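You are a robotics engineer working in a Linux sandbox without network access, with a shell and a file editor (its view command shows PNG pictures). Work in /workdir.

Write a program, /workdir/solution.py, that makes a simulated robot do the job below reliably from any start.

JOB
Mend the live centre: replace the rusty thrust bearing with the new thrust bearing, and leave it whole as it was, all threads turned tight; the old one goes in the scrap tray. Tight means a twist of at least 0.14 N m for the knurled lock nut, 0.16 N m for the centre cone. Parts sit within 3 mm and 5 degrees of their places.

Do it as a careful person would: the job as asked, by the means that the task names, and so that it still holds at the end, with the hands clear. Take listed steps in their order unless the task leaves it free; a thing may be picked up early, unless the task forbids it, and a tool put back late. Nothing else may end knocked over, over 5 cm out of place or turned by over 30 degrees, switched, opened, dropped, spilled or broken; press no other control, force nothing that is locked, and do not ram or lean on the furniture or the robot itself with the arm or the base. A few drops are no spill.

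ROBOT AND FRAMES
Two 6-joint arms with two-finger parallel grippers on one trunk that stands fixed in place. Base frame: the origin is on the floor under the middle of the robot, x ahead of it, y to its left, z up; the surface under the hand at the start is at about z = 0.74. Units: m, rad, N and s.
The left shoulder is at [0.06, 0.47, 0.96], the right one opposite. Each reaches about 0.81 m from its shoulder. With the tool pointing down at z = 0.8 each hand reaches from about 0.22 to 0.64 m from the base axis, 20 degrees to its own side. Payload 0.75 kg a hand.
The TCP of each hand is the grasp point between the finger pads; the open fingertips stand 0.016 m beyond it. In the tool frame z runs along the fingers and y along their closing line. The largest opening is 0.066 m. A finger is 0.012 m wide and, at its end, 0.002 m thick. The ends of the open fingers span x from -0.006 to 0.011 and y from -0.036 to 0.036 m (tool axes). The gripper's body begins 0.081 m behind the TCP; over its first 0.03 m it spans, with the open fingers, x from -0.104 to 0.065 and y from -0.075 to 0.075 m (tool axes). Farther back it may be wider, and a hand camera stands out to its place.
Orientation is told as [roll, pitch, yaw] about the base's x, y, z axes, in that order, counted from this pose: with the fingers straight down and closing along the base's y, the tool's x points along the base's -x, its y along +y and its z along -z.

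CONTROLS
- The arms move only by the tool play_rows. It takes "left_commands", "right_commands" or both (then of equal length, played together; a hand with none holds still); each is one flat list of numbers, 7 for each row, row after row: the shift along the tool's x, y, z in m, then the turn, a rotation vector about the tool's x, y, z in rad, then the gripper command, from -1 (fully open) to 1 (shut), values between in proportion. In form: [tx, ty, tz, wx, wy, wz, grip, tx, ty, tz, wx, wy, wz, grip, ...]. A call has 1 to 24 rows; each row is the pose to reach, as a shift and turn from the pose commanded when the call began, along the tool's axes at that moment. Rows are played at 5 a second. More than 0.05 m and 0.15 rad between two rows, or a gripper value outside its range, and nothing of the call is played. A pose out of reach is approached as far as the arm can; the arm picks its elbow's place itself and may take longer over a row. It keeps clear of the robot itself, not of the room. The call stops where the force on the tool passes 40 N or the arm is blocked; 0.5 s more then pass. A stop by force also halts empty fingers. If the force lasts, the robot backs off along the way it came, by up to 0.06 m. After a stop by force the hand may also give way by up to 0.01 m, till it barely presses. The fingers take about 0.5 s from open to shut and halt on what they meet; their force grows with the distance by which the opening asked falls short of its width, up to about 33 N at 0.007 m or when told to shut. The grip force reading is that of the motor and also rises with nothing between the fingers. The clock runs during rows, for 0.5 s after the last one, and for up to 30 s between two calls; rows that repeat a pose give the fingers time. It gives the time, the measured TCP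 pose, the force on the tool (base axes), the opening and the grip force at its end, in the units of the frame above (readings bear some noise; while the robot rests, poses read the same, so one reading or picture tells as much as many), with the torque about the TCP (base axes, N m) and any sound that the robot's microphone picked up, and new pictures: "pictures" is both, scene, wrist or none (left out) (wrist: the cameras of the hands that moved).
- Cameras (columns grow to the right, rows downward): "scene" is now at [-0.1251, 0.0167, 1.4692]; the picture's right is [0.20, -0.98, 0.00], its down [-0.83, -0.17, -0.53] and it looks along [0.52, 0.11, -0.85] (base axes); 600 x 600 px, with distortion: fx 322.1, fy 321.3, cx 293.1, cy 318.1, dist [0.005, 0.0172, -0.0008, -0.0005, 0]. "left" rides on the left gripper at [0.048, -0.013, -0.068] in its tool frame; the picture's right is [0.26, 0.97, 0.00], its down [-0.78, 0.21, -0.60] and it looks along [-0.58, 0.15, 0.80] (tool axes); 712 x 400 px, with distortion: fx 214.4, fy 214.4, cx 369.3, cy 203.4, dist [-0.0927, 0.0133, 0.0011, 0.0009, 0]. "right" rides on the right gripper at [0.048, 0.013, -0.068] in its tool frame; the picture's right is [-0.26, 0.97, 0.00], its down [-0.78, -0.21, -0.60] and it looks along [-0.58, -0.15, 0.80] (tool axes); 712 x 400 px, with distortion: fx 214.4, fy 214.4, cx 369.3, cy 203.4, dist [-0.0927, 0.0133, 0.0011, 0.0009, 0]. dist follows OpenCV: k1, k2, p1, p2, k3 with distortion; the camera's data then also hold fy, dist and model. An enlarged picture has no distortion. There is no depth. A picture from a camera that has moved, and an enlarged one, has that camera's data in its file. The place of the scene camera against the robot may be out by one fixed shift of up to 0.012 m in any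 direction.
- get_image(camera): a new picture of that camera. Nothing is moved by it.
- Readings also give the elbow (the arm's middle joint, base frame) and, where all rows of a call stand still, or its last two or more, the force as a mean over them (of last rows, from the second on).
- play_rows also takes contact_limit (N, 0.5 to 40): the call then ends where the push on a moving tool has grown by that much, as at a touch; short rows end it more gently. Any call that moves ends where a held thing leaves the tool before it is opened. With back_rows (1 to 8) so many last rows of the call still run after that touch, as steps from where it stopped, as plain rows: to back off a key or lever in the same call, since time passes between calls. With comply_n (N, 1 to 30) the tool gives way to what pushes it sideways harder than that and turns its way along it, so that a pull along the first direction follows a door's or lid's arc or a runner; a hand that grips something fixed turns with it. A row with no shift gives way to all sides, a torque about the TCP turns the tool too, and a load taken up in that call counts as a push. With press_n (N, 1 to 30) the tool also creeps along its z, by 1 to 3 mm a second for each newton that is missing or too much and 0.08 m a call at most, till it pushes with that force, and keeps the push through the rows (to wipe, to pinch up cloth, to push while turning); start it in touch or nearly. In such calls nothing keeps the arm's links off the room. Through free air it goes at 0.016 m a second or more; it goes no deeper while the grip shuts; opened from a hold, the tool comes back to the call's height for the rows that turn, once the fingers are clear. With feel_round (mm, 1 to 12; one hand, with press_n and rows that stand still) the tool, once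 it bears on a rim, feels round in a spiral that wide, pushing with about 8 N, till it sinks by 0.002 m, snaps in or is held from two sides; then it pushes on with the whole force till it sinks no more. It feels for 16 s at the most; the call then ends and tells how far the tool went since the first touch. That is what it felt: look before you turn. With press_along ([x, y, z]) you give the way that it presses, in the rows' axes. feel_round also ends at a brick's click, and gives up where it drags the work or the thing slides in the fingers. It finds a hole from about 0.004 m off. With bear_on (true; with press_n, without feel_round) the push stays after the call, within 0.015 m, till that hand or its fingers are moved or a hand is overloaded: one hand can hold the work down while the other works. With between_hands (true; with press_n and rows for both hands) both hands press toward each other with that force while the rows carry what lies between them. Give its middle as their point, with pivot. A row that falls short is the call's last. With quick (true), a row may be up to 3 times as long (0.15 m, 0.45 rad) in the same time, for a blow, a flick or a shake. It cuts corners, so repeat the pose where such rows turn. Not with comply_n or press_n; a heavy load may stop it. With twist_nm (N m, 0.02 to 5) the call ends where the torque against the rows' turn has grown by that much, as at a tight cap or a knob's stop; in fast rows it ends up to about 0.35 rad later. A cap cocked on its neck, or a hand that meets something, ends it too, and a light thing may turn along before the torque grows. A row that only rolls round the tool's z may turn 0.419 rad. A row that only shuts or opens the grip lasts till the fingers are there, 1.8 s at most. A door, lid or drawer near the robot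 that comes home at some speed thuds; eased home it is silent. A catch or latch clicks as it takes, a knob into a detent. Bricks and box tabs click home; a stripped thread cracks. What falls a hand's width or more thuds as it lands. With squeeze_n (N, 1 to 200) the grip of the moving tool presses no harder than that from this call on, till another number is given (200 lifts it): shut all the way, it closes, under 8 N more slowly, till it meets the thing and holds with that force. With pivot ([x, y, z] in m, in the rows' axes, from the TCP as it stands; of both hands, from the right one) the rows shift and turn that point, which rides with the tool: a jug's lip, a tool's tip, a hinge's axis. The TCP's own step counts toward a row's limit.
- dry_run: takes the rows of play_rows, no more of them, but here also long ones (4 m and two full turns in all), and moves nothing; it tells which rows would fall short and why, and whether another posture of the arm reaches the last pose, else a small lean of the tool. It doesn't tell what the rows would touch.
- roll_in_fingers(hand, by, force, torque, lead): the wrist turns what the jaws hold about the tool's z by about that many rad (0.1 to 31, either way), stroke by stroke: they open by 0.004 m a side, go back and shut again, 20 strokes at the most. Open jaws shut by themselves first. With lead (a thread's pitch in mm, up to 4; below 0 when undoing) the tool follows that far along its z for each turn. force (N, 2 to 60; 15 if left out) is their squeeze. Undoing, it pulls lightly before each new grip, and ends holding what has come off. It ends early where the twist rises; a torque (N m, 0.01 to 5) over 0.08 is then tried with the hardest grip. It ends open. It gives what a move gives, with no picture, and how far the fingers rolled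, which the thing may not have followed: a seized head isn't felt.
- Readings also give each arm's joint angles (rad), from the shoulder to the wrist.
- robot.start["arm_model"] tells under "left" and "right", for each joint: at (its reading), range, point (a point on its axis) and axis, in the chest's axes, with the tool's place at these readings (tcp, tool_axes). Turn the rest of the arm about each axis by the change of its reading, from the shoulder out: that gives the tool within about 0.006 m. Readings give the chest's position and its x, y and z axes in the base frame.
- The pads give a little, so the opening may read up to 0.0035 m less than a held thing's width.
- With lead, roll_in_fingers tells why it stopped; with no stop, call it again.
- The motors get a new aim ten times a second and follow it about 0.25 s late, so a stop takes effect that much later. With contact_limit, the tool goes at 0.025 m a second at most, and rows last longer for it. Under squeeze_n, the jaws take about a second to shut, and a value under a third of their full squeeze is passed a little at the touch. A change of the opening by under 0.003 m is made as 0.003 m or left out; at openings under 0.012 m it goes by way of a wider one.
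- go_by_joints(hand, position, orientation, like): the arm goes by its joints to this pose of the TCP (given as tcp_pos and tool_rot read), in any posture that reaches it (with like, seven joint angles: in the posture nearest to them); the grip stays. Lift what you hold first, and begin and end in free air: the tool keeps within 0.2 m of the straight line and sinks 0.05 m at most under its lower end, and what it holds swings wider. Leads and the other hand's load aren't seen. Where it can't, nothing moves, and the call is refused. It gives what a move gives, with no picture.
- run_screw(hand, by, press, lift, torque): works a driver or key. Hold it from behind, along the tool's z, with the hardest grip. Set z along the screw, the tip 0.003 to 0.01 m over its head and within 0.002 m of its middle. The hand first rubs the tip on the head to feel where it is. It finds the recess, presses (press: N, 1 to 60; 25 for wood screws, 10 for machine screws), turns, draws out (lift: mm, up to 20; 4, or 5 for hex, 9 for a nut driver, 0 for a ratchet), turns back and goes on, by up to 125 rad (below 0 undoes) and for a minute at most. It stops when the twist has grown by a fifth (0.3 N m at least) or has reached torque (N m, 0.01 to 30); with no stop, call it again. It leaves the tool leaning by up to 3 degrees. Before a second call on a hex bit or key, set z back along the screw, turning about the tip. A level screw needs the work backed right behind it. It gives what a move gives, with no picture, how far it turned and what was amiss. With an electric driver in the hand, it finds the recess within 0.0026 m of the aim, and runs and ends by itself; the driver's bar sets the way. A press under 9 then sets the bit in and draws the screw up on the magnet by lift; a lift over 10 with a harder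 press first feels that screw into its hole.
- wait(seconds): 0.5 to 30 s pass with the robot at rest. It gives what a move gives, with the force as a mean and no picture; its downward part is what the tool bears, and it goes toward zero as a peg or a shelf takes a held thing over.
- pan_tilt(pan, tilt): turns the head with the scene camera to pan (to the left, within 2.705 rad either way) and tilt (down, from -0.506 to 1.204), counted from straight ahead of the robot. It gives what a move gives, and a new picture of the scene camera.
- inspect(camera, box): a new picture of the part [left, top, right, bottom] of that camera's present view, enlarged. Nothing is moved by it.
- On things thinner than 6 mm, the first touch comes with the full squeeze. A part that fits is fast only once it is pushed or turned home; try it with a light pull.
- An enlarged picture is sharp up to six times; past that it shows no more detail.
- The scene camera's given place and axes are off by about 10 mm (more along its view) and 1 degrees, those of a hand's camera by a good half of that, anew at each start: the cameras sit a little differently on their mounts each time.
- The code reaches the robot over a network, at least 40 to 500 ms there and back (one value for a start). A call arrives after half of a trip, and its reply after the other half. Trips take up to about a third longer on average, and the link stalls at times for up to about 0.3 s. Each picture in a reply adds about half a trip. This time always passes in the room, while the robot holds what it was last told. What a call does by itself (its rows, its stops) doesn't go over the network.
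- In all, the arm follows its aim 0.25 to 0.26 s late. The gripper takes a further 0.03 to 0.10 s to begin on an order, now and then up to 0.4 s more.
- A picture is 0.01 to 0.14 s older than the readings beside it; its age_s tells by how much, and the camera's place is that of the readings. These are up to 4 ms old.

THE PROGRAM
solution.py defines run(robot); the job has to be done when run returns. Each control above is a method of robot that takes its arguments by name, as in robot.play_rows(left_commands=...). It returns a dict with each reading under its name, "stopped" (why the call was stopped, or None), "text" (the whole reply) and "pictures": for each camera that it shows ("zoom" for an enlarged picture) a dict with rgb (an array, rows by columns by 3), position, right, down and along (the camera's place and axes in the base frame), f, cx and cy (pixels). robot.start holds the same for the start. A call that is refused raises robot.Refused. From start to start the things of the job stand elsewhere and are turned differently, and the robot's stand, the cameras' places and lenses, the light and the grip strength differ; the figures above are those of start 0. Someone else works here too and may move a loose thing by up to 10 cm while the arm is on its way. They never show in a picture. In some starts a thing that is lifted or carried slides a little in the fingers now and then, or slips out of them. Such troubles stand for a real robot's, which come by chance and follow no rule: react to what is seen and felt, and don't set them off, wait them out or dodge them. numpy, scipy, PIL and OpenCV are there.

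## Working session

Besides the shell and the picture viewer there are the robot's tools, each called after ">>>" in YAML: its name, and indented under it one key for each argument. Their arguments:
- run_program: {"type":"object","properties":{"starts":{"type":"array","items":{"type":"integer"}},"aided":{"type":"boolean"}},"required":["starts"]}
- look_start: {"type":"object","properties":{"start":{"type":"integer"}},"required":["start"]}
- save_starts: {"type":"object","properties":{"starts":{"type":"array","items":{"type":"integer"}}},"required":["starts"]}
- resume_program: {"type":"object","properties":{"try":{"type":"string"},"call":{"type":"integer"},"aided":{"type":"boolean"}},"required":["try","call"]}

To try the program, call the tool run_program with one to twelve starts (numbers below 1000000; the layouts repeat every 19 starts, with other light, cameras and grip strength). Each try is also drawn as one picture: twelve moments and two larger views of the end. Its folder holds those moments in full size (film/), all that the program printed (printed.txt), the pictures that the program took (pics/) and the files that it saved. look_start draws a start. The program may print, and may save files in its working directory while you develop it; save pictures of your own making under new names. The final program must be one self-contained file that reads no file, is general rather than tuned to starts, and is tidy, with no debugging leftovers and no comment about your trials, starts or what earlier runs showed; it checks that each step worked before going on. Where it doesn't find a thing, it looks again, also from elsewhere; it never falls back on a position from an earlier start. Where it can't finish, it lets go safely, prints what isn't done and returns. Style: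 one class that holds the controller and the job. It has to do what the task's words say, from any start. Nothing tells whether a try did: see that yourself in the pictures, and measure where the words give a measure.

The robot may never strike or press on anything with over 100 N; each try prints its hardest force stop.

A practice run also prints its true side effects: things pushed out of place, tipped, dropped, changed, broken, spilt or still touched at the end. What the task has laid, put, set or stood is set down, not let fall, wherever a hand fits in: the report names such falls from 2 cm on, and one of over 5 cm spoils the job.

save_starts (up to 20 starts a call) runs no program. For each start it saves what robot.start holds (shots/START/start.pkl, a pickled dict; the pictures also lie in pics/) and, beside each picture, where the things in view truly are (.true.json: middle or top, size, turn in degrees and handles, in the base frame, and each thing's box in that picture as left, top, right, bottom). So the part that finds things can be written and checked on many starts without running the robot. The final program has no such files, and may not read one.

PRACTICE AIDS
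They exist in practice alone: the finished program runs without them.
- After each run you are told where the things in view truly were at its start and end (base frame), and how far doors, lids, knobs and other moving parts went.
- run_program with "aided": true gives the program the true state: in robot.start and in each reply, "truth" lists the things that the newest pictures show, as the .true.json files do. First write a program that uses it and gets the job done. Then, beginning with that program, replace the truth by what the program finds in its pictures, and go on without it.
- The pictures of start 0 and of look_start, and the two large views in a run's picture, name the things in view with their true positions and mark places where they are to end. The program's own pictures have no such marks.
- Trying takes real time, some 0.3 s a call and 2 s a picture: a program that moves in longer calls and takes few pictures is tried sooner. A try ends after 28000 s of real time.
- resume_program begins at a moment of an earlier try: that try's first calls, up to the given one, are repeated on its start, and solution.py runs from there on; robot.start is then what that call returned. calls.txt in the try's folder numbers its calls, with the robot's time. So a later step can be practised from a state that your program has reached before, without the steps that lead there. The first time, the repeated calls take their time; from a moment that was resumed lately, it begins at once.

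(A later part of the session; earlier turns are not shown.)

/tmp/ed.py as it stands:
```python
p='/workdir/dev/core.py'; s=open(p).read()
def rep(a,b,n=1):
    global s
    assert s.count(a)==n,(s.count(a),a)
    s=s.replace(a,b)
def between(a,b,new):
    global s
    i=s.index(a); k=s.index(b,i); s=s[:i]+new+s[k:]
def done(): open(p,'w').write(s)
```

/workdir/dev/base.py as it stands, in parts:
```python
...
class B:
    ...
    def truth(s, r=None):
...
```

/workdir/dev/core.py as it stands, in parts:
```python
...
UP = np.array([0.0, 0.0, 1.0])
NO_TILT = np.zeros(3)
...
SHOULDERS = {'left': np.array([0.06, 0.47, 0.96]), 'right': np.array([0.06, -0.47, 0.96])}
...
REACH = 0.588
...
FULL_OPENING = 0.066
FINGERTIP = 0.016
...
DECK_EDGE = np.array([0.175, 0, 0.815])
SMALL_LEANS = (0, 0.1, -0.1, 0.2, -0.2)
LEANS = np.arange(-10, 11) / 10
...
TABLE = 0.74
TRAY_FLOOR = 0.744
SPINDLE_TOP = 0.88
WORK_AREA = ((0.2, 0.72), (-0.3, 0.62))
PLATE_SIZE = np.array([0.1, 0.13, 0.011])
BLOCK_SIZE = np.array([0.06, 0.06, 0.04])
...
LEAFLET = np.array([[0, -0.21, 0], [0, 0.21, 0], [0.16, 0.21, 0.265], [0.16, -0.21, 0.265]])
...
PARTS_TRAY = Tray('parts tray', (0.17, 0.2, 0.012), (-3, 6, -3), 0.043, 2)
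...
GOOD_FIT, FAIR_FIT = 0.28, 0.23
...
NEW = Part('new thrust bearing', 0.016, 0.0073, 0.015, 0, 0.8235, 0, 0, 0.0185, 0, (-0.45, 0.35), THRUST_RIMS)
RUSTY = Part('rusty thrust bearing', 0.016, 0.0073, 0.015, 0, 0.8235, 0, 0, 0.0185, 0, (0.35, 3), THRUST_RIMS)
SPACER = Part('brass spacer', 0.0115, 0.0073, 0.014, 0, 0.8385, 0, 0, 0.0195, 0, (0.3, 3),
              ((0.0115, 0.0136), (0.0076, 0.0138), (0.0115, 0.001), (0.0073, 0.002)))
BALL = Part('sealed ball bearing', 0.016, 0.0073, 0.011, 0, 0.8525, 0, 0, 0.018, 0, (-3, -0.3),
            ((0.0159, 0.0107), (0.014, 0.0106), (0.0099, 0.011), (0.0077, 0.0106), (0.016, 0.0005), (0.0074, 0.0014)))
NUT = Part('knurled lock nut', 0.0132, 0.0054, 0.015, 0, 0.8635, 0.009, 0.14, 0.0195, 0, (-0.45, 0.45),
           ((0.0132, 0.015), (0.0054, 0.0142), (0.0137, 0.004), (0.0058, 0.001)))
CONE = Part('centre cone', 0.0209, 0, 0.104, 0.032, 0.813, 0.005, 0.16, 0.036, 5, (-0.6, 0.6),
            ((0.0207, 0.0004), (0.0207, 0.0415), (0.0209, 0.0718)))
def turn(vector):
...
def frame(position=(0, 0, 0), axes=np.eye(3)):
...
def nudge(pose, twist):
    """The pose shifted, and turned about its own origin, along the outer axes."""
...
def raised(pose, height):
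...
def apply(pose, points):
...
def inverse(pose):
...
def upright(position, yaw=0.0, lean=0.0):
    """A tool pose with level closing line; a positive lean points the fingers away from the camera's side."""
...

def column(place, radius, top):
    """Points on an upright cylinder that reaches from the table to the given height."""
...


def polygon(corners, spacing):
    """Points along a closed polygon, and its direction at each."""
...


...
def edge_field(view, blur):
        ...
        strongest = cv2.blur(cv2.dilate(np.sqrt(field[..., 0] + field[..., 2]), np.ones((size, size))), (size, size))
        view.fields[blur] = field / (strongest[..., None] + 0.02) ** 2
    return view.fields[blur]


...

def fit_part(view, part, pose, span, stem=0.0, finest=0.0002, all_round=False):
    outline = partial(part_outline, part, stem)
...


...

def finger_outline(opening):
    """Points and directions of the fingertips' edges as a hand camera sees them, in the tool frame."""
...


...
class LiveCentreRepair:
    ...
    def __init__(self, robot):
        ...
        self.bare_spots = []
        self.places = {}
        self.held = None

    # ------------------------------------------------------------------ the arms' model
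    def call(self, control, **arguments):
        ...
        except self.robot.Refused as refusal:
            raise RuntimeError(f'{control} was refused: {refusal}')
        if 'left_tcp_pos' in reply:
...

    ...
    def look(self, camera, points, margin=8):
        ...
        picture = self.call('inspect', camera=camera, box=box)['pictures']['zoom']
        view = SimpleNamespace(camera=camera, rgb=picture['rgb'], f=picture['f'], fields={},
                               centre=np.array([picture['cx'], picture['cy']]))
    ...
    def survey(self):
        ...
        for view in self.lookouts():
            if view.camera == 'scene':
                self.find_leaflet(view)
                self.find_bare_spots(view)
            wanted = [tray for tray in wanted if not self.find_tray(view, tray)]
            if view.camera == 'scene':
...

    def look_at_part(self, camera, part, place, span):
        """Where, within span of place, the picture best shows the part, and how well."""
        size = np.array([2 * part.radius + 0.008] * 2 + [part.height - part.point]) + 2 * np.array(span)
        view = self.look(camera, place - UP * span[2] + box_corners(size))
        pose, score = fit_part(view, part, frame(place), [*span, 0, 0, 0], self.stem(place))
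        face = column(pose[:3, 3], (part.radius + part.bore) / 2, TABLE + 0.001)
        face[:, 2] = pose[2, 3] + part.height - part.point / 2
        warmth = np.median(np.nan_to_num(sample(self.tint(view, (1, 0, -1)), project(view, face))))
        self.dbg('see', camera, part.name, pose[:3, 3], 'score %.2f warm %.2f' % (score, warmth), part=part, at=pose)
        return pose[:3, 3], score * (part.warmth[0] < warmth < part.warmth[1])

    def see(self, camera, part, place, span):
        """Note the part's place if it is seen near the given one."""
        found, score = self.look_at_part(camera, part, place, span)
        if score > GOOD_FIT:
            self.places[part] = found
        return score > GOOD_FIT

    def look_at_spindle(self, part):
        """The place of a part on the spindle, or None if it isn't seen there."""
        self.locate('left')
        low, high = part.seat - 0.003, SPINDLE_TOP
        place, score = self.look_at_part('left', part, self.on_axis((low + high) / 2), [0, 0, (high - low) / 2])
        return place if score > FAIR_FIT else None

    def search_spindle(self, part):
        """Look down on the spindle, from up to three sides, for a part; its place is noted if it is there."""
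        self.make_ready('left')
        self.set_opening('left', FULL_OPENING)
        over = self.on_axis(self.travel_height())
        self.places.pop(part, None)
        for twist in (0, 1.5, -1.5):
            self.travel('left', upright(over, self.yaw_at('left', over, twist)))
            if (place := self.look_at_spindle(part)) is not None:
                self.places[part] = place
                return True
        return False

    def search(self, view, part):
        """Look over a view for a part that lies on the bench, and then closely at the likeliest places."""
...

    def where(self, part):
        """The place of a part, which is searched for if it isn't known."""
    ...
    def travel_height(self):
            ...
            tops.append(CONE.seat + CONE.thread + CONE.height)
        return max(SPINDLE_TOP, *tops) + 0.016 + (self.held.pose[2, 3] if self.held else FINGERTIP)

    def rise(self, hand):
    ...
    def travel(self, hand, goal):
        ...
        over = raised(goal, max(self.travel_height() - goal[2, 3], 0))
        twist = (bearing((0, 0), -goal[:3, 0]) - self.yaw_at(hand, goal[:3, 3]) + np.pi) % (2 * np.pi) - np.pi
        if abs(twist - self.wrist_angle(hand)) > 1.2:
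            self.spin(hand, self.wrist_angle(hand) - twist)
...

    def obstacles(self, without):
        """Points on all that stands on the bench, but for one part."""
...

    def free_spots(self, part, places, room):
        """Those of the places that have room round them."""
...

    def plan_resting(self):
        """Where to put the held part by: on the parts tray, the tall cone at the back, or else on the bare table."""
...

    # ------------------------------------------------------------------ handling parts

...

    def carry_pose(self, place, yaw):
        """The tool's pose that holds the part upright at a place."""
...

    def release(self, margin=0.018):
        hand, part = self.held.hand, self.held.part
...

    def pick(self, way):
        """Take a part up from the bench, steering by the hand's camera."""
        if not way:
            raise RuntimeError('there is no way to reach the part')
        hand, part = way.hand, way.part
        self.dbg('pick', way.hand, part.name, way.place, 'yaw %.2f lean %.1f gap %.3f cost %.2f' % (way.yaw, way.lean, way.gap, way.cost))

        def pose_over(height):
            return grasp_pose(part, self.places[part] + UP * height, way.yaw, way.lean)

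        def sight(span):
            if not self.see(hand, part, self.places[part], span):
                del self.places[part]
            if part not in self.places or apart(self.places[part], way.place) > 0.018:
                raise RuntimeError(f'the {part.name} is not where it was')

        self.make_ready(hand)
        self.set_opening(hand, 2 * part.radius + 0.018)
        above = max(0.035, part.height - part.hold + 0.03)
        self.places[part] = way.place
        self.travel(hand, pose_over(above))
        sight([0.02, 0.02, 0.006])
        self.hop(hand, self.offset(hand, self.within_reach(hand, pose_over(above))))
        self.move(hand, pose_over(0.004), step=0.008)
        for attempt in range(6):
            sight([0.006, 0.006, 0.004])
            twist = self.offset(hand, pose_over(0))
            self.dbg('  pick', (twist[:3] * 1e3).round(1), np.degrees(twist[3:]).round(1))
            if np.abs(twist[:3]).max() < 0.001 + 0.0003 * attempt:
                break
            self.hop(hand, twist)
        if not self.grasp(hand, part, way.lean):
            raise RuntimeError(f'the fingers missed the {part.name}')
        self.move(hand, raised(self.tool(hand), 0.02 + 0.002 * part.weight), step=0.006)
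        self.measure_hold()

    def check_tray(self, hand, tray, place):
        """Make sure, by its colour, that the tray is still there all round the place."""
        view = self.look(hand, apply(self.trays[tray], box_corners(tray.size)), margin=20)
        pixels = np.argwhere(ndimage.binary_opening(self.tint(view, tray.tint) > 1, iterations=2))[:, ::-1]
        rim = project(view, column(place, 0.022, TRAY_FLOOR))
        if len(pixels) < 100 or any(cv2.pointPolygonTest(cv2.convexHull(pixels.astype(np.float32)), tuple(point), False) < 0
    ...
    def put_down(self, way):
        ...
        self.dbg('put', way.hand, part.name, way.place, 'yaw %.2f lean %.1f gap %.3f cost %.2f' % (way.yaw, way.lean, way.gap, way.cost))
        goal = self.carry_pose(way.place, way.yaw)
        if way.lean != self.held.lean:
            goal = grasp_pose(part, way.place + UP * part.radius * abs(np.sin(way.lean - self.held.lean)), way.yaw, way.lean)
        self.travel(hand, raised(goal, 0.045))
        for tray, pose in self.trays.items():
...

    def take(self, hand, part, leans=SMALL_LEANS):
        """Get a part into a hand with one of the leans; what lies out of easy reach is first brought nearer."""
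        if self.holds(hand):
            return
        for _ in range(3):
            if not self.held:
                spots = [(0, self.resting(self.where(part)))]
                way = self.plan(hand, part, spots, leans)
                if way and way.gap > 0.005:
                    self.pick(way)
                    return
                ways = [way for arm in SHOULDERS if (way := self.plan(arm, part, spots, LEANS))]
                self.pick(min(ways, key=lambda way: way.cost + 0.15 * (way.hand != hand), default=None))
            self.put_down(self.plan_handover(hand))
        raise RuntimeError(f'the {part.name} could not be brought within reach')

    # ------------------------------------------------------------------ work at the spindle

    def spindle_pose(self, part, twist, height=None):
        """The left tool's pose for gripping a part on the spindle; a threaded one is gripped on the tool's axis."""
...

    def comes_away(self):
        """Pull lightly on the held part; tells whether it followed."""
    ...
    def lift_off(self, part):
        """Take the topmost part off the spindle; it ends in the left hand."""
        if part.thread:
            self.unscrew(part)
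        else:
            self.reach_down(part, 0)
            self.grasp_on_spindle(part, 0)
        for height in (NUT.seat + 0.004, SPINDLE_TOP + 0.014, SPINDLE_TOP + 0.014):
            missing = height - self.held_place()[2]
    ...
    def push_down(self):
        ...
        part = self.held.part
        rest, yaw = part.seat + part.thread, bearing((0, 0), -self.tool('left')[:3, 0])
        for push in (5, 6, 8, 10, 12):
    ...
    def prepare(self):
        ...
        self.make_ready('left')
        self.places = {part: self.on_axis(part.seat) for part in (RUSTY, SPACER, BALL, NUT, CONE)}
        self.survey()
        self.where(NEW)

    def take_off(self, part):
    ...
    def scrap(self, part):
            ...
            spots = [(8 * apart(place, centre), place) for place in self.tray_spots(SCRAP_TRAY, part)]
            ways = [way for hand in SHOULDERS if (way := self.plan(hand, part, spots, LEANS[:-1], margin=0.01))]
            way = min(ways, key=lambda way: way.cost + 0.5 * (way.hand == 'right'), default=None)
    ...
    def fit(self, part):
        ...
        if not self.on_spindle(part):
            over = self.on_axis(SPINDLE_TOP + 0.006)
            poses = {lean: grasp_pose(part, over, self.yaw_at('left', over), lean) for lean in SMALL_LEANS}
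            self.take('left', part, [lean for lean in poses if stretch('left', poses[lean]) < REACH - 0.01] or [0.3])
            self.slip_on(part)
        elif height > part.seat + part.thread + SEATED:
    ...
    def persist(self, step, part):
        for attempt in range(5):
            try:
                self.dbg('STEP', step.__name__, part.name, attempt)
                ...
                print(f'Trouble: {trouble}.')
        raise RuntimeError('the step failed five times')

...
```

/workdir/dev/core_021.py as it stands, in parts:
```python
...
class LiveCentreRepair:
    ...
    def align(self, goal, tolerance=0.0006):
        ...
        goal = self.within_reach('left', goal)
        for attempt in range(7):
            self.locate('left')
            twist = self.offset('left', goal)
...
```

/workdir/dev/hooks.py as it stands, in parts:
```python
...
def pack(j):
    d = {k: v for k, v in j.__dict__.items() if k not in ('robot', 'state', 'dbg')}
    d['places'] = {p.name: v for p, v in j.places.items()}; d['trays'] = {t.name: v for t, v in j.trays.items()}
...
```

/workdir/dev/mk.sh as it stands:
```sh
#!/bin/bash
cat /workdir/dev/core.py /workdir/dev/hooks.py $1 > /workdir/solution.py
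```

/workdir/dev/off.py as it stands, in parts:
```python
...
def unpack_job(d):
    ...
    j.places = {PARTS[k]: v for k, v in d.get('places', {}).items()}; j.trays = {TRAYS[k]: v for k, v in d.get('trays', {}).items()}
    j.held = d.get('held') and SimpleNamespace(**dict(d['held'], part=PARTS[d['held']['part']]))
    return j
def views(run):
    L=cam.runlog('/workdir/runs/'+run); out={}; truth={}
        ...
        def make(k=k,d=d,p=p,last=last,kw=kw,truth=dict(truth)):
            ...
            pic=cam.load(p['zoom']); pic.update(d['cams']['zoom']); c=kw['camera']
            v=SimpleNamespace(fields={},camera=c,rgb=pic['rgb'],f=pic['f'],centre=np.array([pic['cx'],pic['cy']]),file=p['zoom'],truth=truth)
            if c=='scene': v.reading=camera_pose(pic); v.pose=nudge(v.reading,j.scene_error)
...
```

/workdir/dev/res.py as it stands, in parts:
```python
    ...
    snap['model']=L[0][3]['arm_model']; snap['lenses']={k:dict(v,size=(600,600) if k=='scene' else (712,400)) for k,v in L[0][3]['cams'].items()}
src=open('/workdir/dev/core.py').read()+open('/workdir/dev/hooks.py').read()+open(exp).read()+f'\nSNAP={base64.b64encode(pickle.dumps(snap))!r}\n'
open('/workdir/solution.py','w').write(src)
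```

View /tmp/a.png

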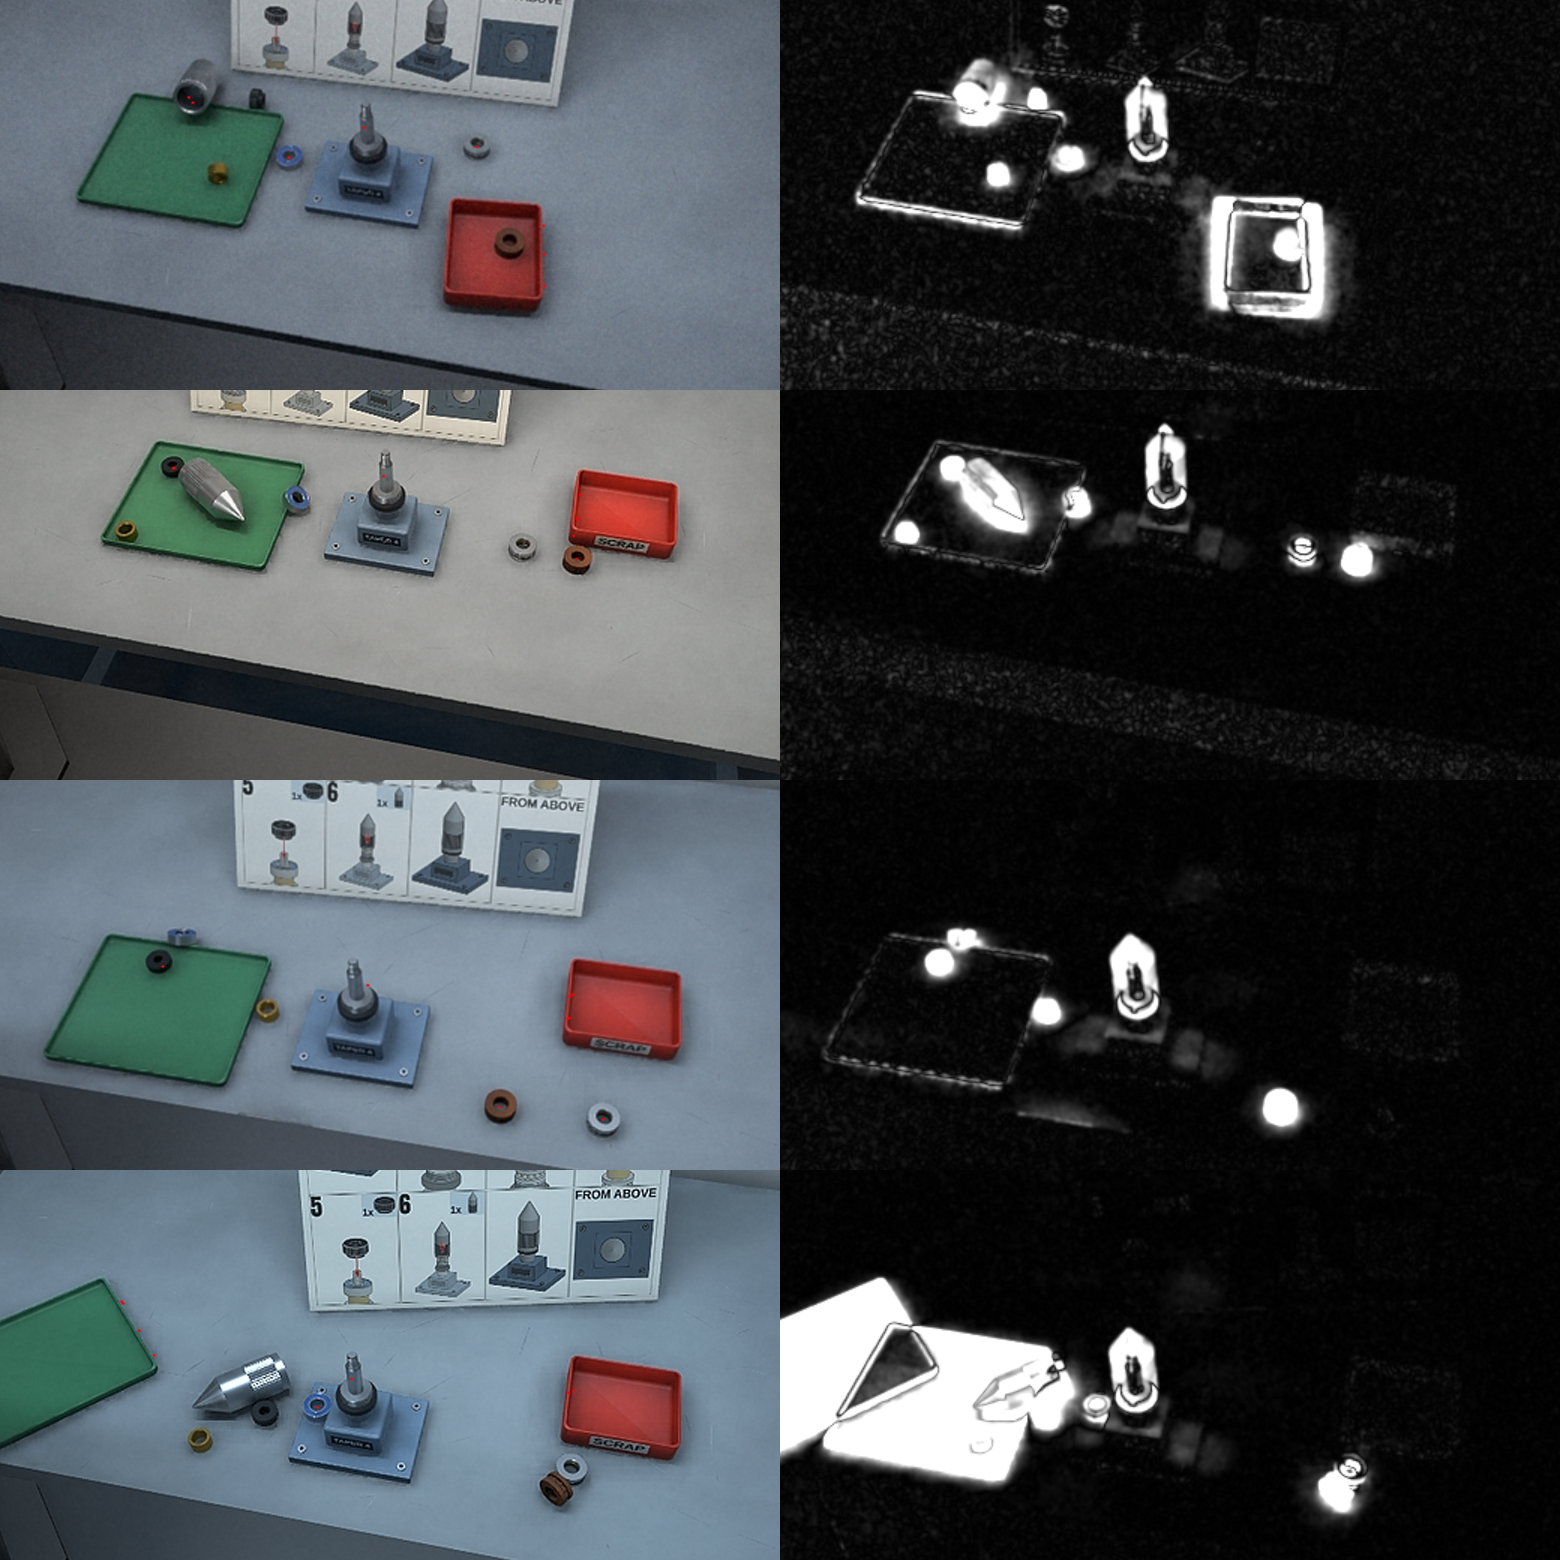

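```bash
cd /workdir; cat > /tmp/e3.py <<'E'
exec(open('/tmp/ed.py').read())
between("def column(","def polygon(",'''def circle(radius, height=0.0):
    angles = np.arange(16) * np.pi / 8
    return np.c_[radius * np.cos(angles), radius * np.sin(angles), np.full(16, height)]


def cylinder(radius, height):
    return np.concatenate([circle(radius, level) for level in np.linspace(0, height, int(height / 0.008) + 2)])


''')
rep('''        view.fields[blur] = field / (strongest[..., None] + 0.02) ** 2
''','''        view.fields[blur] = field * (view.mask / (strongest + 0.02) ** 2)[..., None]
''')
rep("f=picture['f'], fields={},","f=picture['f'], fields={}, mask=1,")
between("def fit_part(","def finger_outline(",'''def fit_part(view, part, pose, span, stem=0.0, step=0.001, finest=0.0002, all_round=False):
    outline = partial(part_outline, part, stem)
    return fit_outline(view, outline, 0.6 * part.height + 0.006, pose, span, step, finest, all_round)


def fit_tilts(view, part, place, span):
    """Rough poses and scores, best first, of a part that rests within span of place in each of its likely ways."""
    fits = [fit_part(view, part, lying(part, place, tilt), [*span, 0, 0, 0], step=0.002, finest=1, all_round=True)
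            for tilt in likely_tilts(part)]
    return sorted(fits, key=lambda fit: -fit[1])


def fit_fallen(view, part, place, span):
    """The pose and score of a part that rests within span of place, and may be tilted."""
    flat, score = fit_part(view, part, frame(place), [*span, 0, 0, 0])
    fits = [(flat, score + 0.04)]
    tilting = 0.0035 / (0.6 * part.height + 0.006)
    for pose, _ in fit_tilts(view, part, place, span)[:4]:
        local = SimpleNamespace(**dict(vars(view), pose=inverse(pose) @ view.pose))
        found, _ = fit_part(local, part, np.eye(4), [0.002] * 3 + [tilting] * 2 + [0], step=0.002, finest=0.0003, all_round=True)
        if (pose @ found)[2, 2] < 0.99:
            fits.append(fit_part(view, part, pose @ found, np.zeros(6)))
    return max(fits, key=lambda fit: fit[1])


''')
rep('''        self.places = {}
        self.held = None
''','''        self.first_view = None
        self.places = {}
        self.tilts = {}
        self.misses = []
        self.held = None
''')
rep('''            if view.camera == 'scene':
                self.find_loose_parts(view)
''','''            if view.camera == 'scene':
                self.find_loose_parts(view)
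''')
between("    def look_at_part(","    def search_spindle(",'''    def look_at_part(self, camera, part, place, span):
        """The pose within span of place in which the picture best shows the part, and how well."""
        size = [2 * part.radius + 0.008] * 2 + [part.height - part.point]
        if part in self.tilts:
            size = [max(size[0], part.height)] * 3
        view = self.look(camera, place - UP * span[2] + box_corners(size + 2 * np.array(span)))
        if part in self.tilts:
            pose, score = fit_fallen(view, part, place, span)
        else:
            pose, score = fit_part(view, part, frame(place), [*span, 0, 0, 0], self.stem(place))
        face = apply(pose, circle((part.radius + part.bore) / 2, part.height - part.point / 2))
        warmth = np.median(np.nan_to_num(sample(self.tint(view, (1, 0, -1)), project(view, face))))
        self.dbg('see', camera, part.name, place_and_tilt(part, pose)[0], 'score %.2f warm %.2f tilt %.0f' % (score, warmth, np.degrees(np.arccos(pose[2, 2].clip(-1, 1)))), part=part, at=pose)
        return pose, score * (part.warmth[0] < warmth < part.warmth[1] or abs(pose[2, 2]) < 0.3 and part is BALL)

    def note(self, part, pose):
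        self.places[part], tilt = place_and_tilt(part, pose)
        if part in self.tilts:
            self.tilts[part] = tilt

    def see(self, camera, part, place, span):
        """Note the part's place if it is seen near the given one."""
        pose, score = self.look_at_part(camera, part, place, span)
        if score > GOOD_FIT:
            self.note(part, pose)
        return score > GOOD_FIT

    def look_at_spindle(self, part):
        """The place of a part on the spindle, or None if it isn't seen there."""
        self.locate('left')
        self.tilts.pop(part, None)
        low, high = part.seat - 0.003, SPINDLE_TOP
        pose, score = self.look_at_part('left', part, self.on_axis((low + high) / 2), [0, 0, (high - low) / 2])
        return pose[:3, 3] if score > FAIR_FIT else None

''')
between("    def search(self, view, part):","    def where(",'''    def unexplained(self, view):
        """Where a view may show a lost part: off the known things and, for the head, where something has changed."""
        mask = np.ones(view.rgb.shape[:2], np.uint8)
        if view.camera == 'scene' and self.first_view is not None:
            scale = view.f / self.first_view.f
            warp = np.c_[scale * np.eye(2), view.centre - scale * self.first_view.centre]
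            before = cv2.warpAffine(self.first_view.rgb, warp, mask.shape[::-1], flags=cv2.INTER_CUBIC)
            change = cv2.GaussianBlur(log_colours(view.rgb) - log_colours(before), (0, 0), 1.0)
            changed = np.abs(change - np.median(change, axis=(0, 1))).max(2) > 0.12
            mask[:] = ndimage.binary_dilation(ndimage.binary_opening(changed, iterations=2), iterations=6)
        for points in self.bodies():
            points = points[apply(inverse(view.pose), points)[:, 2] > 0.02]
            if len(points):
                cv2.fillConvexPoly(mask, cv2.convexHull(project(view, points).round().astype(np.int32)), 0)
        return mask

    def search(self, view, part):
        """Look over a view for a part that lies on the bench, and then closely at the likeliest places."""
        view = SimpleNamespace(**dict(vars(view), fields={}, mask=self.unexplained(view)))
        patch = grid(*[np.linspace(-0.03, 0.03, 7)] * 2, [0.01])
        candidates = [fit_tilts(view, part, self.resting(tile), [0.031, 0.031, 0])[0]
                      for tile in grid(*[np.arange(low, high, 0.06) for low, high in WORK_AREA], [TABLE])
                      if np.nansum(sample(np.float32(view.mask), project(view, tile + patch)))]
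        self.tilts.setdefault(part, NO_TILT)
        span = max(0.006, 0.2 * part.height)
        best, bar = None, GOOD_FIT + 0.03
        for rough, _ in sorted(candidates, key=lambda candidate: -candidate[1])[:6]:
            pose, score = self.look_at_part(view.camera, part, self.resting(place_and_tilt(part, rough)[0]), [span, span, 0])
            place = place_and_tilt(part, pose)[0]
            score -= 0.08 * sum(apart(way.place, place) < 0.02 for way in self.misses)
            if score > bar and apart([self.plate[:3, 3], *self.places.values()], place).min() > 0.018:
                best, bar = pose, score
        if best is not None:
            self.note(part, best)
        return best is not None

''')
rep('''            if view.camera == 'scene':
                self.find_loose_parts(view)
''','''            if view.camera == 'scene':
                self.find_loose_parts(view)
                self.first_view = self.first_view or view
''')
rep('''        self.places = {part: self.on_axis(part.seat) for part in (RUSTY, SPACER, BALL, NUT, CONE)}
        self.survey()
        self.where(NEW)
''','''        self.places = {part: self.on_axis(part.seat) for part in (RUSTY, SPACER, BALL, NUT, CONE)}
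        self.survey()
        self.where(NEW)
''')
rep("if view.camera == 'scene' and self.first_view is not None:","if view.camera == 'scene' and compare:")
rep("def unexplained(self, view):","def unexplained(self, view, compare):")
rep("mask=self.unexplained(view)))","mask=self.unexplained(view, part is not NEW)))")
rep('''        return max(SPINDLE_TOP, *tops) + 0.016 + (self.held.pose[2, 3] if self.held else FINGERTIP)
''','''        below = np.linalg.norm(self.held.pose[:3, 3]) + 0.016 * abs(self.held.lean) if self.held else FINGERTIP
        return max(SPINDLE_TOP, *tops) + 0.016 + below
''')
rep('''        twist = (bearing((0, 0), -goal[:3, 0]) - self.yaw_at(hand, goal[:3, 3]) + np.pi) % (2 * np.pi) - np.pi
''','''        twist = wrist_joints(hand, over)[2]
''')
between("    def obstacles(","    def free_spots(",'''    def tilt(self, part):
        return self.tilts.get(part, NO_TILT)

    def bodies(self, without=None):
        """Points on the spindle, on the leaflet and on each part but one."""
        base = TABLE + BLOCK_SIZE[2]
        bodies = [self.on_axis(base) + cylinder(0.021, NEW.seat - base), self.on_axis(base) + cylinder(0.007, SPINDLE_TOP - base)]
        bodies += [apply(lying(part, place, self.tilt(part)), cylinder(part.radius, part.height))
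                   for part, place in self.places.items() if part is not without]
        if self.leaflet is not None:
            shares = grid(np.linspace(0, 1, 36), np.linspace(0, 1, 26))
            bodies.append(apply(self.leaflet, LEAFLET[0] + shares @ (LEAFLET[[1, 3]] - LEAFLET[0])))
        return bodies

    def obstacles(self, without):
        """Points on all that stands on the bench, but for one part, and on the edge of the robot's own deck."""
        points = self.bodies(without) + [apply(self.plate, box_walls(size)) for size in (PLATE_SIZE, BLOCK_SIZE)]
        points += [apply(pose, box_walls(tray.size)) for tray, pose in self.trays.items()]
        points.append(DECK_EDGE + grid([0, -0.03], np.arange(-0.4, 0.75, 0.01), [0, -0.02, -0.04]))
        return np.concatenate(points)

    def plan(self, hand, part, spots, leans, margin=0.018, tilt=NO_TILT):
        """The best way for a hand to be at a part on one of the spots (pairs of cost and place), or None.

        A tilted part is gripped across its level diameter, with a lean that lets the hand set it upright.
        """
        obstacles = self.obstacles(part)
        yaws = bearing((0, 0), tilt) + np.array([-1, 1]) * np.pi / 2 if tilt.any() else np.arange(48) * np.pi / 24
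        usual = self.held.lean if self.holds(hand) else 0
        best = None
        for base, place, lean in sorted(((cost + abs(lean - usual), place, lean) for cost, place in spots for lean in leans),
                                        key=lambda option: option[0]):
            if best and base > best.cost:
                break
            near = obstacles[apart(obstacles, place) < 0.22]
            for yaw in yaws:
                tool = self.carry_pose(place, yaw, lean) if self.holds(hand) else grasp_pose(part, place, yaw, lean, tilt=tilt)
                roll, bend, twist = wrist_joints(hand, tool)
                cost = base + 0.05 * abs(twist) + 0.2 * abs(roll) + 2 * max(abs(righting_lean(part, tilt, yaw, lean)) - 1.05, 0)
                cost += sum(0.6 for way in self.misses if apart(way.place, place) < 0.02 and np.cos(way.yaw - yaw) > 0.8)
                easy = 0.23 < stretch(hand, tool) < REACH and abs(roll) < 1.5 and 0.35 < bend < 2.05 and abs(twist) < 2.62
                if easy and not (best and best.cost < cost):
                    gap = clearance(tool, 2 * part.radius + margin, near)
                    cost += 30 * max(0.022 - gap, 0)
                    if gap > 0.002 and not (best and best.cost < cost):
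                        best = SimpleNamespace(hand=hand, part=part, place=place, tilt=tilt, yaw=yaw, lean=lean, cost=cost, gap=gap)
        return best

''')
between("    def plan_resting(","    # ------------------------------------------------------------------ handling parts",'''    def plan_standing(self, spots):
        """The way to set the held part down: upright, else so that it rocks upright, else as it lay."""
        part, lean = self.held.part, self.held.lean
        rocking = LEANS[np.abs(LEANS - lean) < 0.6 * np.arctan(2 * part.radius / part.height)]
        for leans in ([lean], rocking, [self.held.gripped]):
            if way := self.plan(self.held.hand, part, spots, leans):
                return way
        return None

    def plan_resting(self):
        """Where to put the held part by: on the parts tray, the tall cone at the back, or else on the bare table."""
        part = self.held.part
        spots = [((-1 if part is CONE else 0.5) * place[:2].sum(), place) for place in self.tray_spots(PARTS_TRAY, part)]
        return self.plan_standing(spots + [(1.2, place) for place in self.free_spots(part, self.bare_spots, 0.03)])

    def plan_handover(self, taker):
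        """Where to put the held part for a hand to take it up again upright."""
        part = self.held.part
        obstacles = self.obstacles(part)
        places = self.free_spots(part, self.bare_spots, 0.02) + self.tray_spots(PARTS_TRAY, part)
        return self.plan_standing([(8 * max(apart(place, SHOULDERS[taker]) - 0.53, 0)
                                    + 8 * max(0.08 - apart(obstacles, place).min(), 0), place) for place in places])

''')
between("    def carry_pose(","    def release(",'''    def carry_pose(self, place, yaw, lean=None):
        """The tool's pose that holds the part at a place: upright, or else as it is with the tool at the given lean."""
        heading = turn(UP * yaw)
        tilt = NO_TILT if lean is None else heading @ [0, self.held.lean - lean, 0]
        return lying(self.held.part, place, tilt) @ frame(axes=heading) @ inverse(self.held.pose)

    def heading(self, hand):
        """The tool's yaw."""
        return bearing((0, 0), self.tool(hand)[:3, 1]) - np.pi / 2

    def grasp(self, hand, part, lean, squeeze=200):
        """Shut the fingers; tells whether they then hold something as wide as the part."""
        self.set_opening(hand, 0, squeeze)
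        self.dbg('  grasp', part.name, self.opening(hand), part=part)
        if not -0.004 < self.opening(hand) - 2 * part.radius < 0.0015:
            self.set_opening(hand, 2 * part.radius + 0.018)
            return False
        tilt = self.tilts.pop(part, NO_TILT)
        middle = apply(inverse(self.tool(hand)), self.places.pop(part) + UP * middle_height(part, tilt)) * [1, 0, 1]
        righting = righting_lean(part, tilt, self.heading(hand), lean)
        pose = frame(middle, upright(UP, 0, righting)[:3, :3].T) @ frame(-UP * part.height / 2)
        self.held = SimpleNamespace(hand=hand, part=part, gripped=lean, lean=righting, pose=pose)
        self.misses = []
        return True

''')
between("    def pick(","    def check_tray(",'''    def pick(self, way):
        """Take a part up from the bench, steering by the hand's camera, unless a close look calls for another way."""
        if not way:
            raise RuntimeError('there is no way to reach the part')
        hand, part = way.hand, way.part
        self.dbg('pick', way.hand, part.name, way.place, way.tilt, 'yaw %.2f lean %.1f gap %.3f cost %.2f' % (way.yaw, way.lean, way.gap, way.cost))

        def swerve():
            tilt = self.tilt(part)
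            return (bearing((0, 0), tilt) - way.yaw) % np.pi - np.pi / 2 if tilt.any() else 0

        def pose_over(height):
            return grasp_pose(part, self.places[part] + UP * height, way.yaw + swerve(), way.lean, tilt=self.tilt(part))

        self.make_ready(hand)
        self.set_opening(hand, 2 * part.radius + 0.018)
        above = 0.035 if way.tilt.any() else max(0.035, part.height - part.hold + 0.03)
        self.places[part] = way.place
        self.travel(hand, pose_over(above))
        if not self.see(hand, part, way.place, [0.02, 0.02, 0.006]):
            del self.places[part]
            self.misses.append(way)
            raise RuntimeError(f'the {part.name} is not where it was')
        change = righting_lean(part, self.tilt(part), way.yaw, way.lean) - righting_lean(part, way.tilt, way.yaw, way.lean)
        if apart(self.places[part], way.place) > 0.012 or abs(swerve()) > 0.3 or abs(change) > 0.3:
            return
        self.hop(hand, self.offset(hand, self.within_reach(hand, pose_over(above))))
        self.move(hand, pose_over(0.004), step=0.008)
        for attempt in range(6):
            self.see(hand, part, self.places[part], [0.006, 0.006, 0.004])
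            twist = self.offset(hand, pose_over(0))
            self.dbg('  pick', (twist[:3] * 1e3).round(1), np.degrees(twist[3:]).round(1))
            if np.abs(twist[:3]).max() < 0.001 + 0.0003 * attempt:
                break
            self.hop(hand, twist)
        if not self.grasp(hand, part, way.lean):
            self.misses.append(way)
            raise RuntimeError(f'the fingers missed the {part.name}')
        self.move(hand, raised(self.tool(hand), 0.02 + 0.002 * part.weight), step=0.006)
        self.measure_hold()

''')
rep("rim = project(view, column(place, 0.022, TRAY_FLOOR))","rim = project(view, place + circle(0.022))")
rep('''        goal = self.carry_pose(way.place, way.yaw)
        if way.lean != self.held.lean:
            goal = grasp_pose(part, way.place + UP * part.radius * abs(np.sin(way.lean - self.held.lean)), way.yaw, way.lean)
''','''        goal = self.carry_pose(way.place, way.yaw, way.lean)
''')
between("    def take(self","    # ------------------------------------------------------------------ work at the spindle",'''    def take(self, hand, part, leans=SMALL_LEANS):
        """Get a part into a hand with one of the leans; what lies tilted or far off is first set upright within reach."""
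        for _ in range(10):
            if self.holds(hand) and np.isclose(leans, self.held.lean).any():
                return
            if self.held:
                self.put_down(self.plan_handover(hand))
                continue
            spots, tilt = [(0, self.resting(self.where(part)))], self.tilt(part)
            way = None if tilt.any() else self.plan(hand, part, spots, leans)
            if not way or way.gap < 0.005:
                ways = [way for arm in SHOULDERS if (way := self.plan(arm, part, spots, LEANS, tilt=tilt))]
                way = min(ways, key=lambda way: way.cost + 0.15 * (way.hand != hand), default=None)
            self.pick(way)
        raise RuntimeError(f'the {part.name} could not be brought within reach')

''')
between("    def spindle_pose(","    def comes_away(",'''    def spindle_leans(self, part):
        """The leans with which the left arm is long enough to hold a part over the spindle."""
        over = self.on_axis(SPINDLE_TOP + 0.006)
        poses = {lean: grasp_pose(part, over, self.yaw_at('left', over), lean) for lean in SMALL_LEANS}
        return [lean for lean in poses if stretch('left', poses[lean]) < REACH - 0.01] or [0.3]

    def spindle_pose(self, part, twist, lean):
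        """The left tool's pose for gripping a part on the spindle; a threaded one is gripped on the tool's axis."""
        place = self.on_axis(self.places[part][2])
        return grasp_pose(part, place, self.yaw_at('left', place, twist), lean, 0.0005 if part.thread else 0.003)

    def reach_down(self, part, twist, lean=0):
        """Lower the open fingers round a part on the spindle."""
        self.make_ready('left')
        goal = self.spindle_pose(part, twist, lean)
        over = raised(goal, self.travel_height() - goal[2, 3])
        self.travel('left', over)
        self.set_opening('left', 2 * part.radius + 0.02)
        self.align(over, 0.002)
        self.move('left', raised(goal, 0.002), step=0.01)

    def grasp_on_spindle(self, part, twist, lean=0, squeeze=200):
        for extra in (0, 0.0015, 0.003):
            self.align(raised(self.spindle_pose(part, twist, lean), extra), 0.001)
            if self.grasp('left', part, lean, squeeze):
                return
        raise RuntimeError(f'the fingers missed the {part.name} on the spindle')

''')
rep('''        if part.thread:
            self.unscrew(part)
        else:
            self.reach_down(part, 0)
            self.grasp_on_spindle(part, 0)
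''','''        lean = self.spindle_leans(part)[0]
        if part.thread:
            self.unscrew(part)
        if part is CONE and lean:
            self.push_down()
            self.release()
        if not self.held:
            self.reach_down(part, 0, lean)
            self.grasp_on_spindle(part, 0, lean)
''')
rep("rest, yaw = part.seat + part.thread, bearing((0, 0), -self.tool('left')[:3, 0])","rest, yaw = part.seat + part.thread, self.heading('left')")
rep('''            over = self.on_axis(SPINDLE_TOP + 0.006)
            poses = {lean: grasp_pose(part, over, self.yaw_at('left', over), lean) for lean in SMALL_LEANS}
            self.take('left', part, [lean for lean in poses if stretch('left', poses[lean]) < REACH - 0.01] or [0.3])
''','''            self.take('left', part, self.spindle_leans(part))
''')
rep("self.plan(hand, part, spots, LEANS[:-1], margin=0.01)","self.plan(hand, part, spots, LEANS[np.abs(LEANS) < 0.55], margin=0.01)")
rep("for attempt in range(5):\n            try:","for attempt in range(7):\n            try:")
rep("raise RuntimeError('the step failed five times')","raise RuntimeError('the step failed again and again')")
done()
E
python3 /tmp/e3.py; grep -n "column(" dev/core.py; python3 - <<'E'
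p='/workdir/dev/hooks.py'; s=open(p).read()
s=s.replace("if k not in ('robot', 'state', 'dbg')}","if k not in ('robot', 'state', 'dbg', 'first_view')}\n    d['tilts'] = {p.name: v for p, v in j.tilts.items()}; d['misses'] = [dict(w.__dict__, part=w.part.name) for w in j.misses]")
new="    j.tilts = {PARTS[k]: v for k, v in d.get('tilts', {}).items()}; j.misses = [SimpleNamespace(**w) for w in d.get('misses', [])]; j.first_view = d.get('first_view') and SimpleNamespace(**d['first_view'])\n    return j\n"
s=s.replace("PARTS[d['held']['part']]))\n    return j\n","PARTS[d['held']['part']]))\n"+new)
open(p,'w').write(s)
p='/workdir/dev/off.py'; s=open(p).read()
s=s.replace("PARTS[d['held']['part']]))\n    return j\n","PARTS[d['held']['part']]))\n"+new).replace("SimpleNamespace(fields={},camera=c","SimpleNamespace(fields={},mask=1,camera=c")
open(p,'w').write(s)
p='/workdir/dev/res.py'; s=open(p).read()
s=s.replace("src=open(","""sys.path.insert(0,'/workdir/dev'); import off
V=off.views(run); ks=[k for k in sorted(V) if k<=min(call,45) and V[k]()[1].camera=='scene' and V[k]()[1].f<700]
if ks: v=V[ks[-1]]()[1]; snap['first_view']=dict(rgb=v.rgb,f=v.f,centre=v.centre)
src=open(""")
open(p,'w').write(s)
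E
cat > dev/x5.py <<'E'
def go(j, tap):
    seed = int(abs(j.state['left_tcp_pos'][0]) * 1e5) + SEED
    rng = np.random.default_rng(seed)
    j.prepare()
    def drop(part):
        spots = j.tray_spots(PARTS_TRAY, part) if part not in (RUSTY, NEW) else [np.array([j.plate[0, 3] - 0.04, -0.02, TABLE])]
        spot = spots[rng.integers(len(spots))]; share = min(rng.uniform(0.3, 1.3), 1)
        a = j.on_axis(0.895); b = np.r_[spot[:2], 0.895]; p = a + share * (b - a)
        goal = j.carry_pose(p, j.yaw_at('left', p, rng.uniform(-1, 1)))
        j.travel('left', nudge(goal, np.r_[0, 0, 0, rng.normal(0, 0.2, 2), 0]))
        j.held = None; j.grip['left'] = 1 - 2 * (2 * part.radius + 0.004) / FULL_OPENING
        step = np.r_[(b - a) / np.linalg.norm(b - a) * (0.01 if share < 1 else 0) + UP * (0 if share < 1 else 0.015), 0, 0, 0]
        try: j.play_twists('left', [step * k for k in (1, 2, 3)])
        except RuntimeError: pass
        j.call('wait', seconds=2); j.park('left'); j.call('get_image', camera='scene')
        t = tap.truth.get(part.name.replace('new ', ''), {})
        tap.say('DROP', part.name, t.get('centre'), t.get('tilt'))
        return t['centre'][2] > 0.7
    def regain(part):
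        j.take('left', part); j.put_down(j.plan_resting())
    for part in (CONE, NUT, BALL, SPACER, RUSTY):
        try:
            j.persist(j.lift_off, part)
            if drop(part):
                j.recover(part); j.persist(regain, part)
                t = tap.truth[part.name]; tap.say('BACK', part.name, t['centre'], t['tilt'])
        except RuntimeError as e:
            tap.say('LOST', part.name, e); j.let_go(); j.misses = []
SEED = 1
E
sed -i "s/raise RuntimeError(f'{control} was refused: {refusal}')/raise RuntimeError(f'{control} was refused: {refusal}') from refusal/" dev/core.py; dev/mk.sh dev/x5.py; python3 -c "import ast;ast.parse(open('solution.py').read())"; python3 -m pyflakes dev/core.py 2>&1 | head
```

```text
python3.13: No module named pyflakes
```

```bash
cd /workdir; cat > /tmp/e4.py <<'E'
exec(open('/tmp/ed.py').read())
rep("if view.camera == 'scene' and compare:","if view.camera == 'scene' and self.first_view:")
rep("def unexplained(self, view, compare):","def unexplained(self, view):")
rep("mask=self.unexplained(view, part is not NEW)))","mask=self.unexplained(view)))")
rep('''                self.first_view = self.first_view or view
''','')
rep('''        self.where(NEW)
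''','''        self.where(NEW)
        self.first_view = next(self.lookouts())
''')
done()
E
python3 /tmp/e4.py; sed -i 's/k<=min(call,45)/k<=min(call,50)/' dev/res.py; dev/mk.sh dev/x5.py
cat > dev/lg.sh <<'E'
#!/bin/bash
grep -v -e '  locate' -e '  align' -e leaflet -e ' tray [a-z]* tray' -e undo -e '  down' -e SOUND -e '  pull' -e mount -e joints /workdir/runs/$1/dbg.txt | sed 's/ thrust bearing//; s/sealed ball bearing/ball/; s/knurled lock //; s/brass //; s/centre cone/cone/; s/  */ /g' | cut -c1-150
E
chmod +x dev/lg.sh
```

```text
(no output)
```

>>> run_program:
  starts: [10,5,1]
  aided: true

```text
start 10: the program ran to its end; ended at 628 s after 473 calls; force stops 0; side effects: thrust bearing worn was dropped, not set down; picture: runs/030_start10/film.png
truly, at the start (base frame, m): thrust bearing middle [0.597, -0.028, 0.747], turned -42.0 degrees; centre cone middle [0.48, 0.08, 0.865], turned -90.0 degrees; scrap tray top [0.448, -0.077, 0.744], turned -58.0 degrees; scrap tray middle [0.448, -0.077, 0.755], turned -58.0 degrees
truly, at the end (base frame, m): thrust bearing middle [0.597, -0.028, 0.747], turned -42.0 degrees; brass spacer middle [0.518, 0.249, 0.751], turned -37.0 degrees; sealed ball bearing middle [0.434, 0.362, 0.749], turned -9.0 degrees; knurled lock nut middle [0.432, 0.249, 0.751], turned 94.0 degrees; rusty thrust bearing middle [0.441, -0.134, 0.761], turned 53.0 degrees; scrap tray top [0.438, -0.083, 0.744], turned -51.0 degrees; green parts tray middle [0.48, 0.306, 0.746], turned -90.0 degrees
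431 Trouble: there is no way to reach the part.
438 Trouble: there is no way to reach the part.
445 Trouble: there is no way to reach the part.
452 Trouble: there is no way to reach the part.
459 Trouble: there is no way to reach the part.
466 Trouble: there is no way to reach the part.
473 Trouble: there is no way to reach the part.

start 5: the program ran to its end; ended at 876 s after 625 calls; force stops 0; side effects: none; picture: runs/030_start5/film.png
truly, at the start (base frame, m): thrust bearing middle [0.267, 0.001, 0.747], turned 56.0 degrees; centre cone middle [0.33, 0.18, 0.865], turned -90.0 degrees; scrap tray top [0.41, -0.09, 0.744], turned -90.0 degrees; scrap tray middle [0.41, -0.09, 0.755], turned -90.0 degrees; green parts tray middle [0.33, 0.405, 0.746], turned -90.0 degrees; leaflet middle [0.603, 0.24, 0.873], turned -97.0 degrees
truly, at the end (base frame, m): thrust bearing middle [0.267, 0.001, 0.747], turned 56.0 degrees; brass spacer middle [0.286, 0.465, 0.751], turned -70.0 degrees; sealed ball bearing middle [0.286, 0.352, 0.749], turned -41.0 degrees; knurled lock nut middle [0.387, 0.438, 0.758], turned 101.0 degrees; centre cone middle [0.456, 0.331, 0.763], turned -133.0 degrees; rusty thrust bearing middle [0.368, 0.349, 0.751], turned -97.0 degrees; scrap tray top [0.41, -0.09, 0.744], turned -90.0 degrees; green parts tray middle [0.327, 0.406, 0.746], turned -91.0 degrees; leaflet middle [0.603, 0.24, 0.873], turned -97.0 degrees; scrap tray middle [0.41, -0.09, 0.755], turned -90.0 degrees
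108 Trouble: there is no way to reach the part.
119 Trouble: there is no way to reach the part.
129 Trouble: there is no way to reach the part.
139 Trouble: there is no way to reach the part.
149 Trouble: there is no way to reach the part.
159 Trouble: there is no way to reach the part.
169 Trouble: there is no way to reach the part.
261 Trouble: the knurled lock nut is not where it was.
286 Trouble: the knurled lock nut is not where it was.
311 Trouble: the knurled lock nut is not where it was.
341 Trouble: there is no way to reach the part.
359 Trouble: there is no way to reach the part.
376 Trouble: there is no way to reach the part.
393 Trouble: there is no way to reach the part.

start 1: the program ran to its end; ended at 898 s after 628 calls; force stops 0; side effects: none; picture: runs/030_start1/film.png
truly, at the start (base frame, m): thrust bearing middle [0.507, 0.067, 0.747], turned 124.0 degrees; centre cone middle [0.43, 0.18, 0.865], turned -90.0 degrees; scrap tray top [0.357, 0.044, 0.744], turned 9.0 degrees; scrap tray middle [0.357, 0.044, 0.755], turned 9.0 degrees
truly, at the end (base frame, m): thrust bearing middle [0.507, 0.067, 0.747], turned 124.0 degrees; brass spacer middle [0.495, 0.402, 0.751], turned 77.0 degrees; sealed ball bearing middle [0.412, 0.418, 0.749], turned 18.0 degrees; centre cone middle [0.442, 0.552, 0.767], turned 138.0 degrees; rusty thrust bearing middle [0.443, 0.499, 0.751], turned 21.0 degrees; scrap tray top [0.357, 0.044, 0.744], turned 9.0 degrees; green parts tray middle [0.46, 0.469, 0.746], turned -100.0 degrees; leaflet middle [0.682, 0.191, 0.873], turned -88.0 degrees
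128 Trouble: there is no way to reach the part.
140 Trouble: there is no way to reach the part.
150 Trouble: there is no way to reach the part.
160 Trouble: there is no way to reach the part.
170 Trouble: there is no way to reach the part.
180 Trouble: there is no way to reach the part.
190 Trouble: there is no way to reach the part.
274 Trouble: there is no way to reach the part.
285 Trouble: there is no way to reach the part.
296 Trouble: there is no way to reach the part.
307 Trouble: there is no way to reach the part.
318 Trouble: there is no way to reach the part.
329 Trouble: there is no way to reach the part.
340 Trouble: there is no way to reach the part.
```

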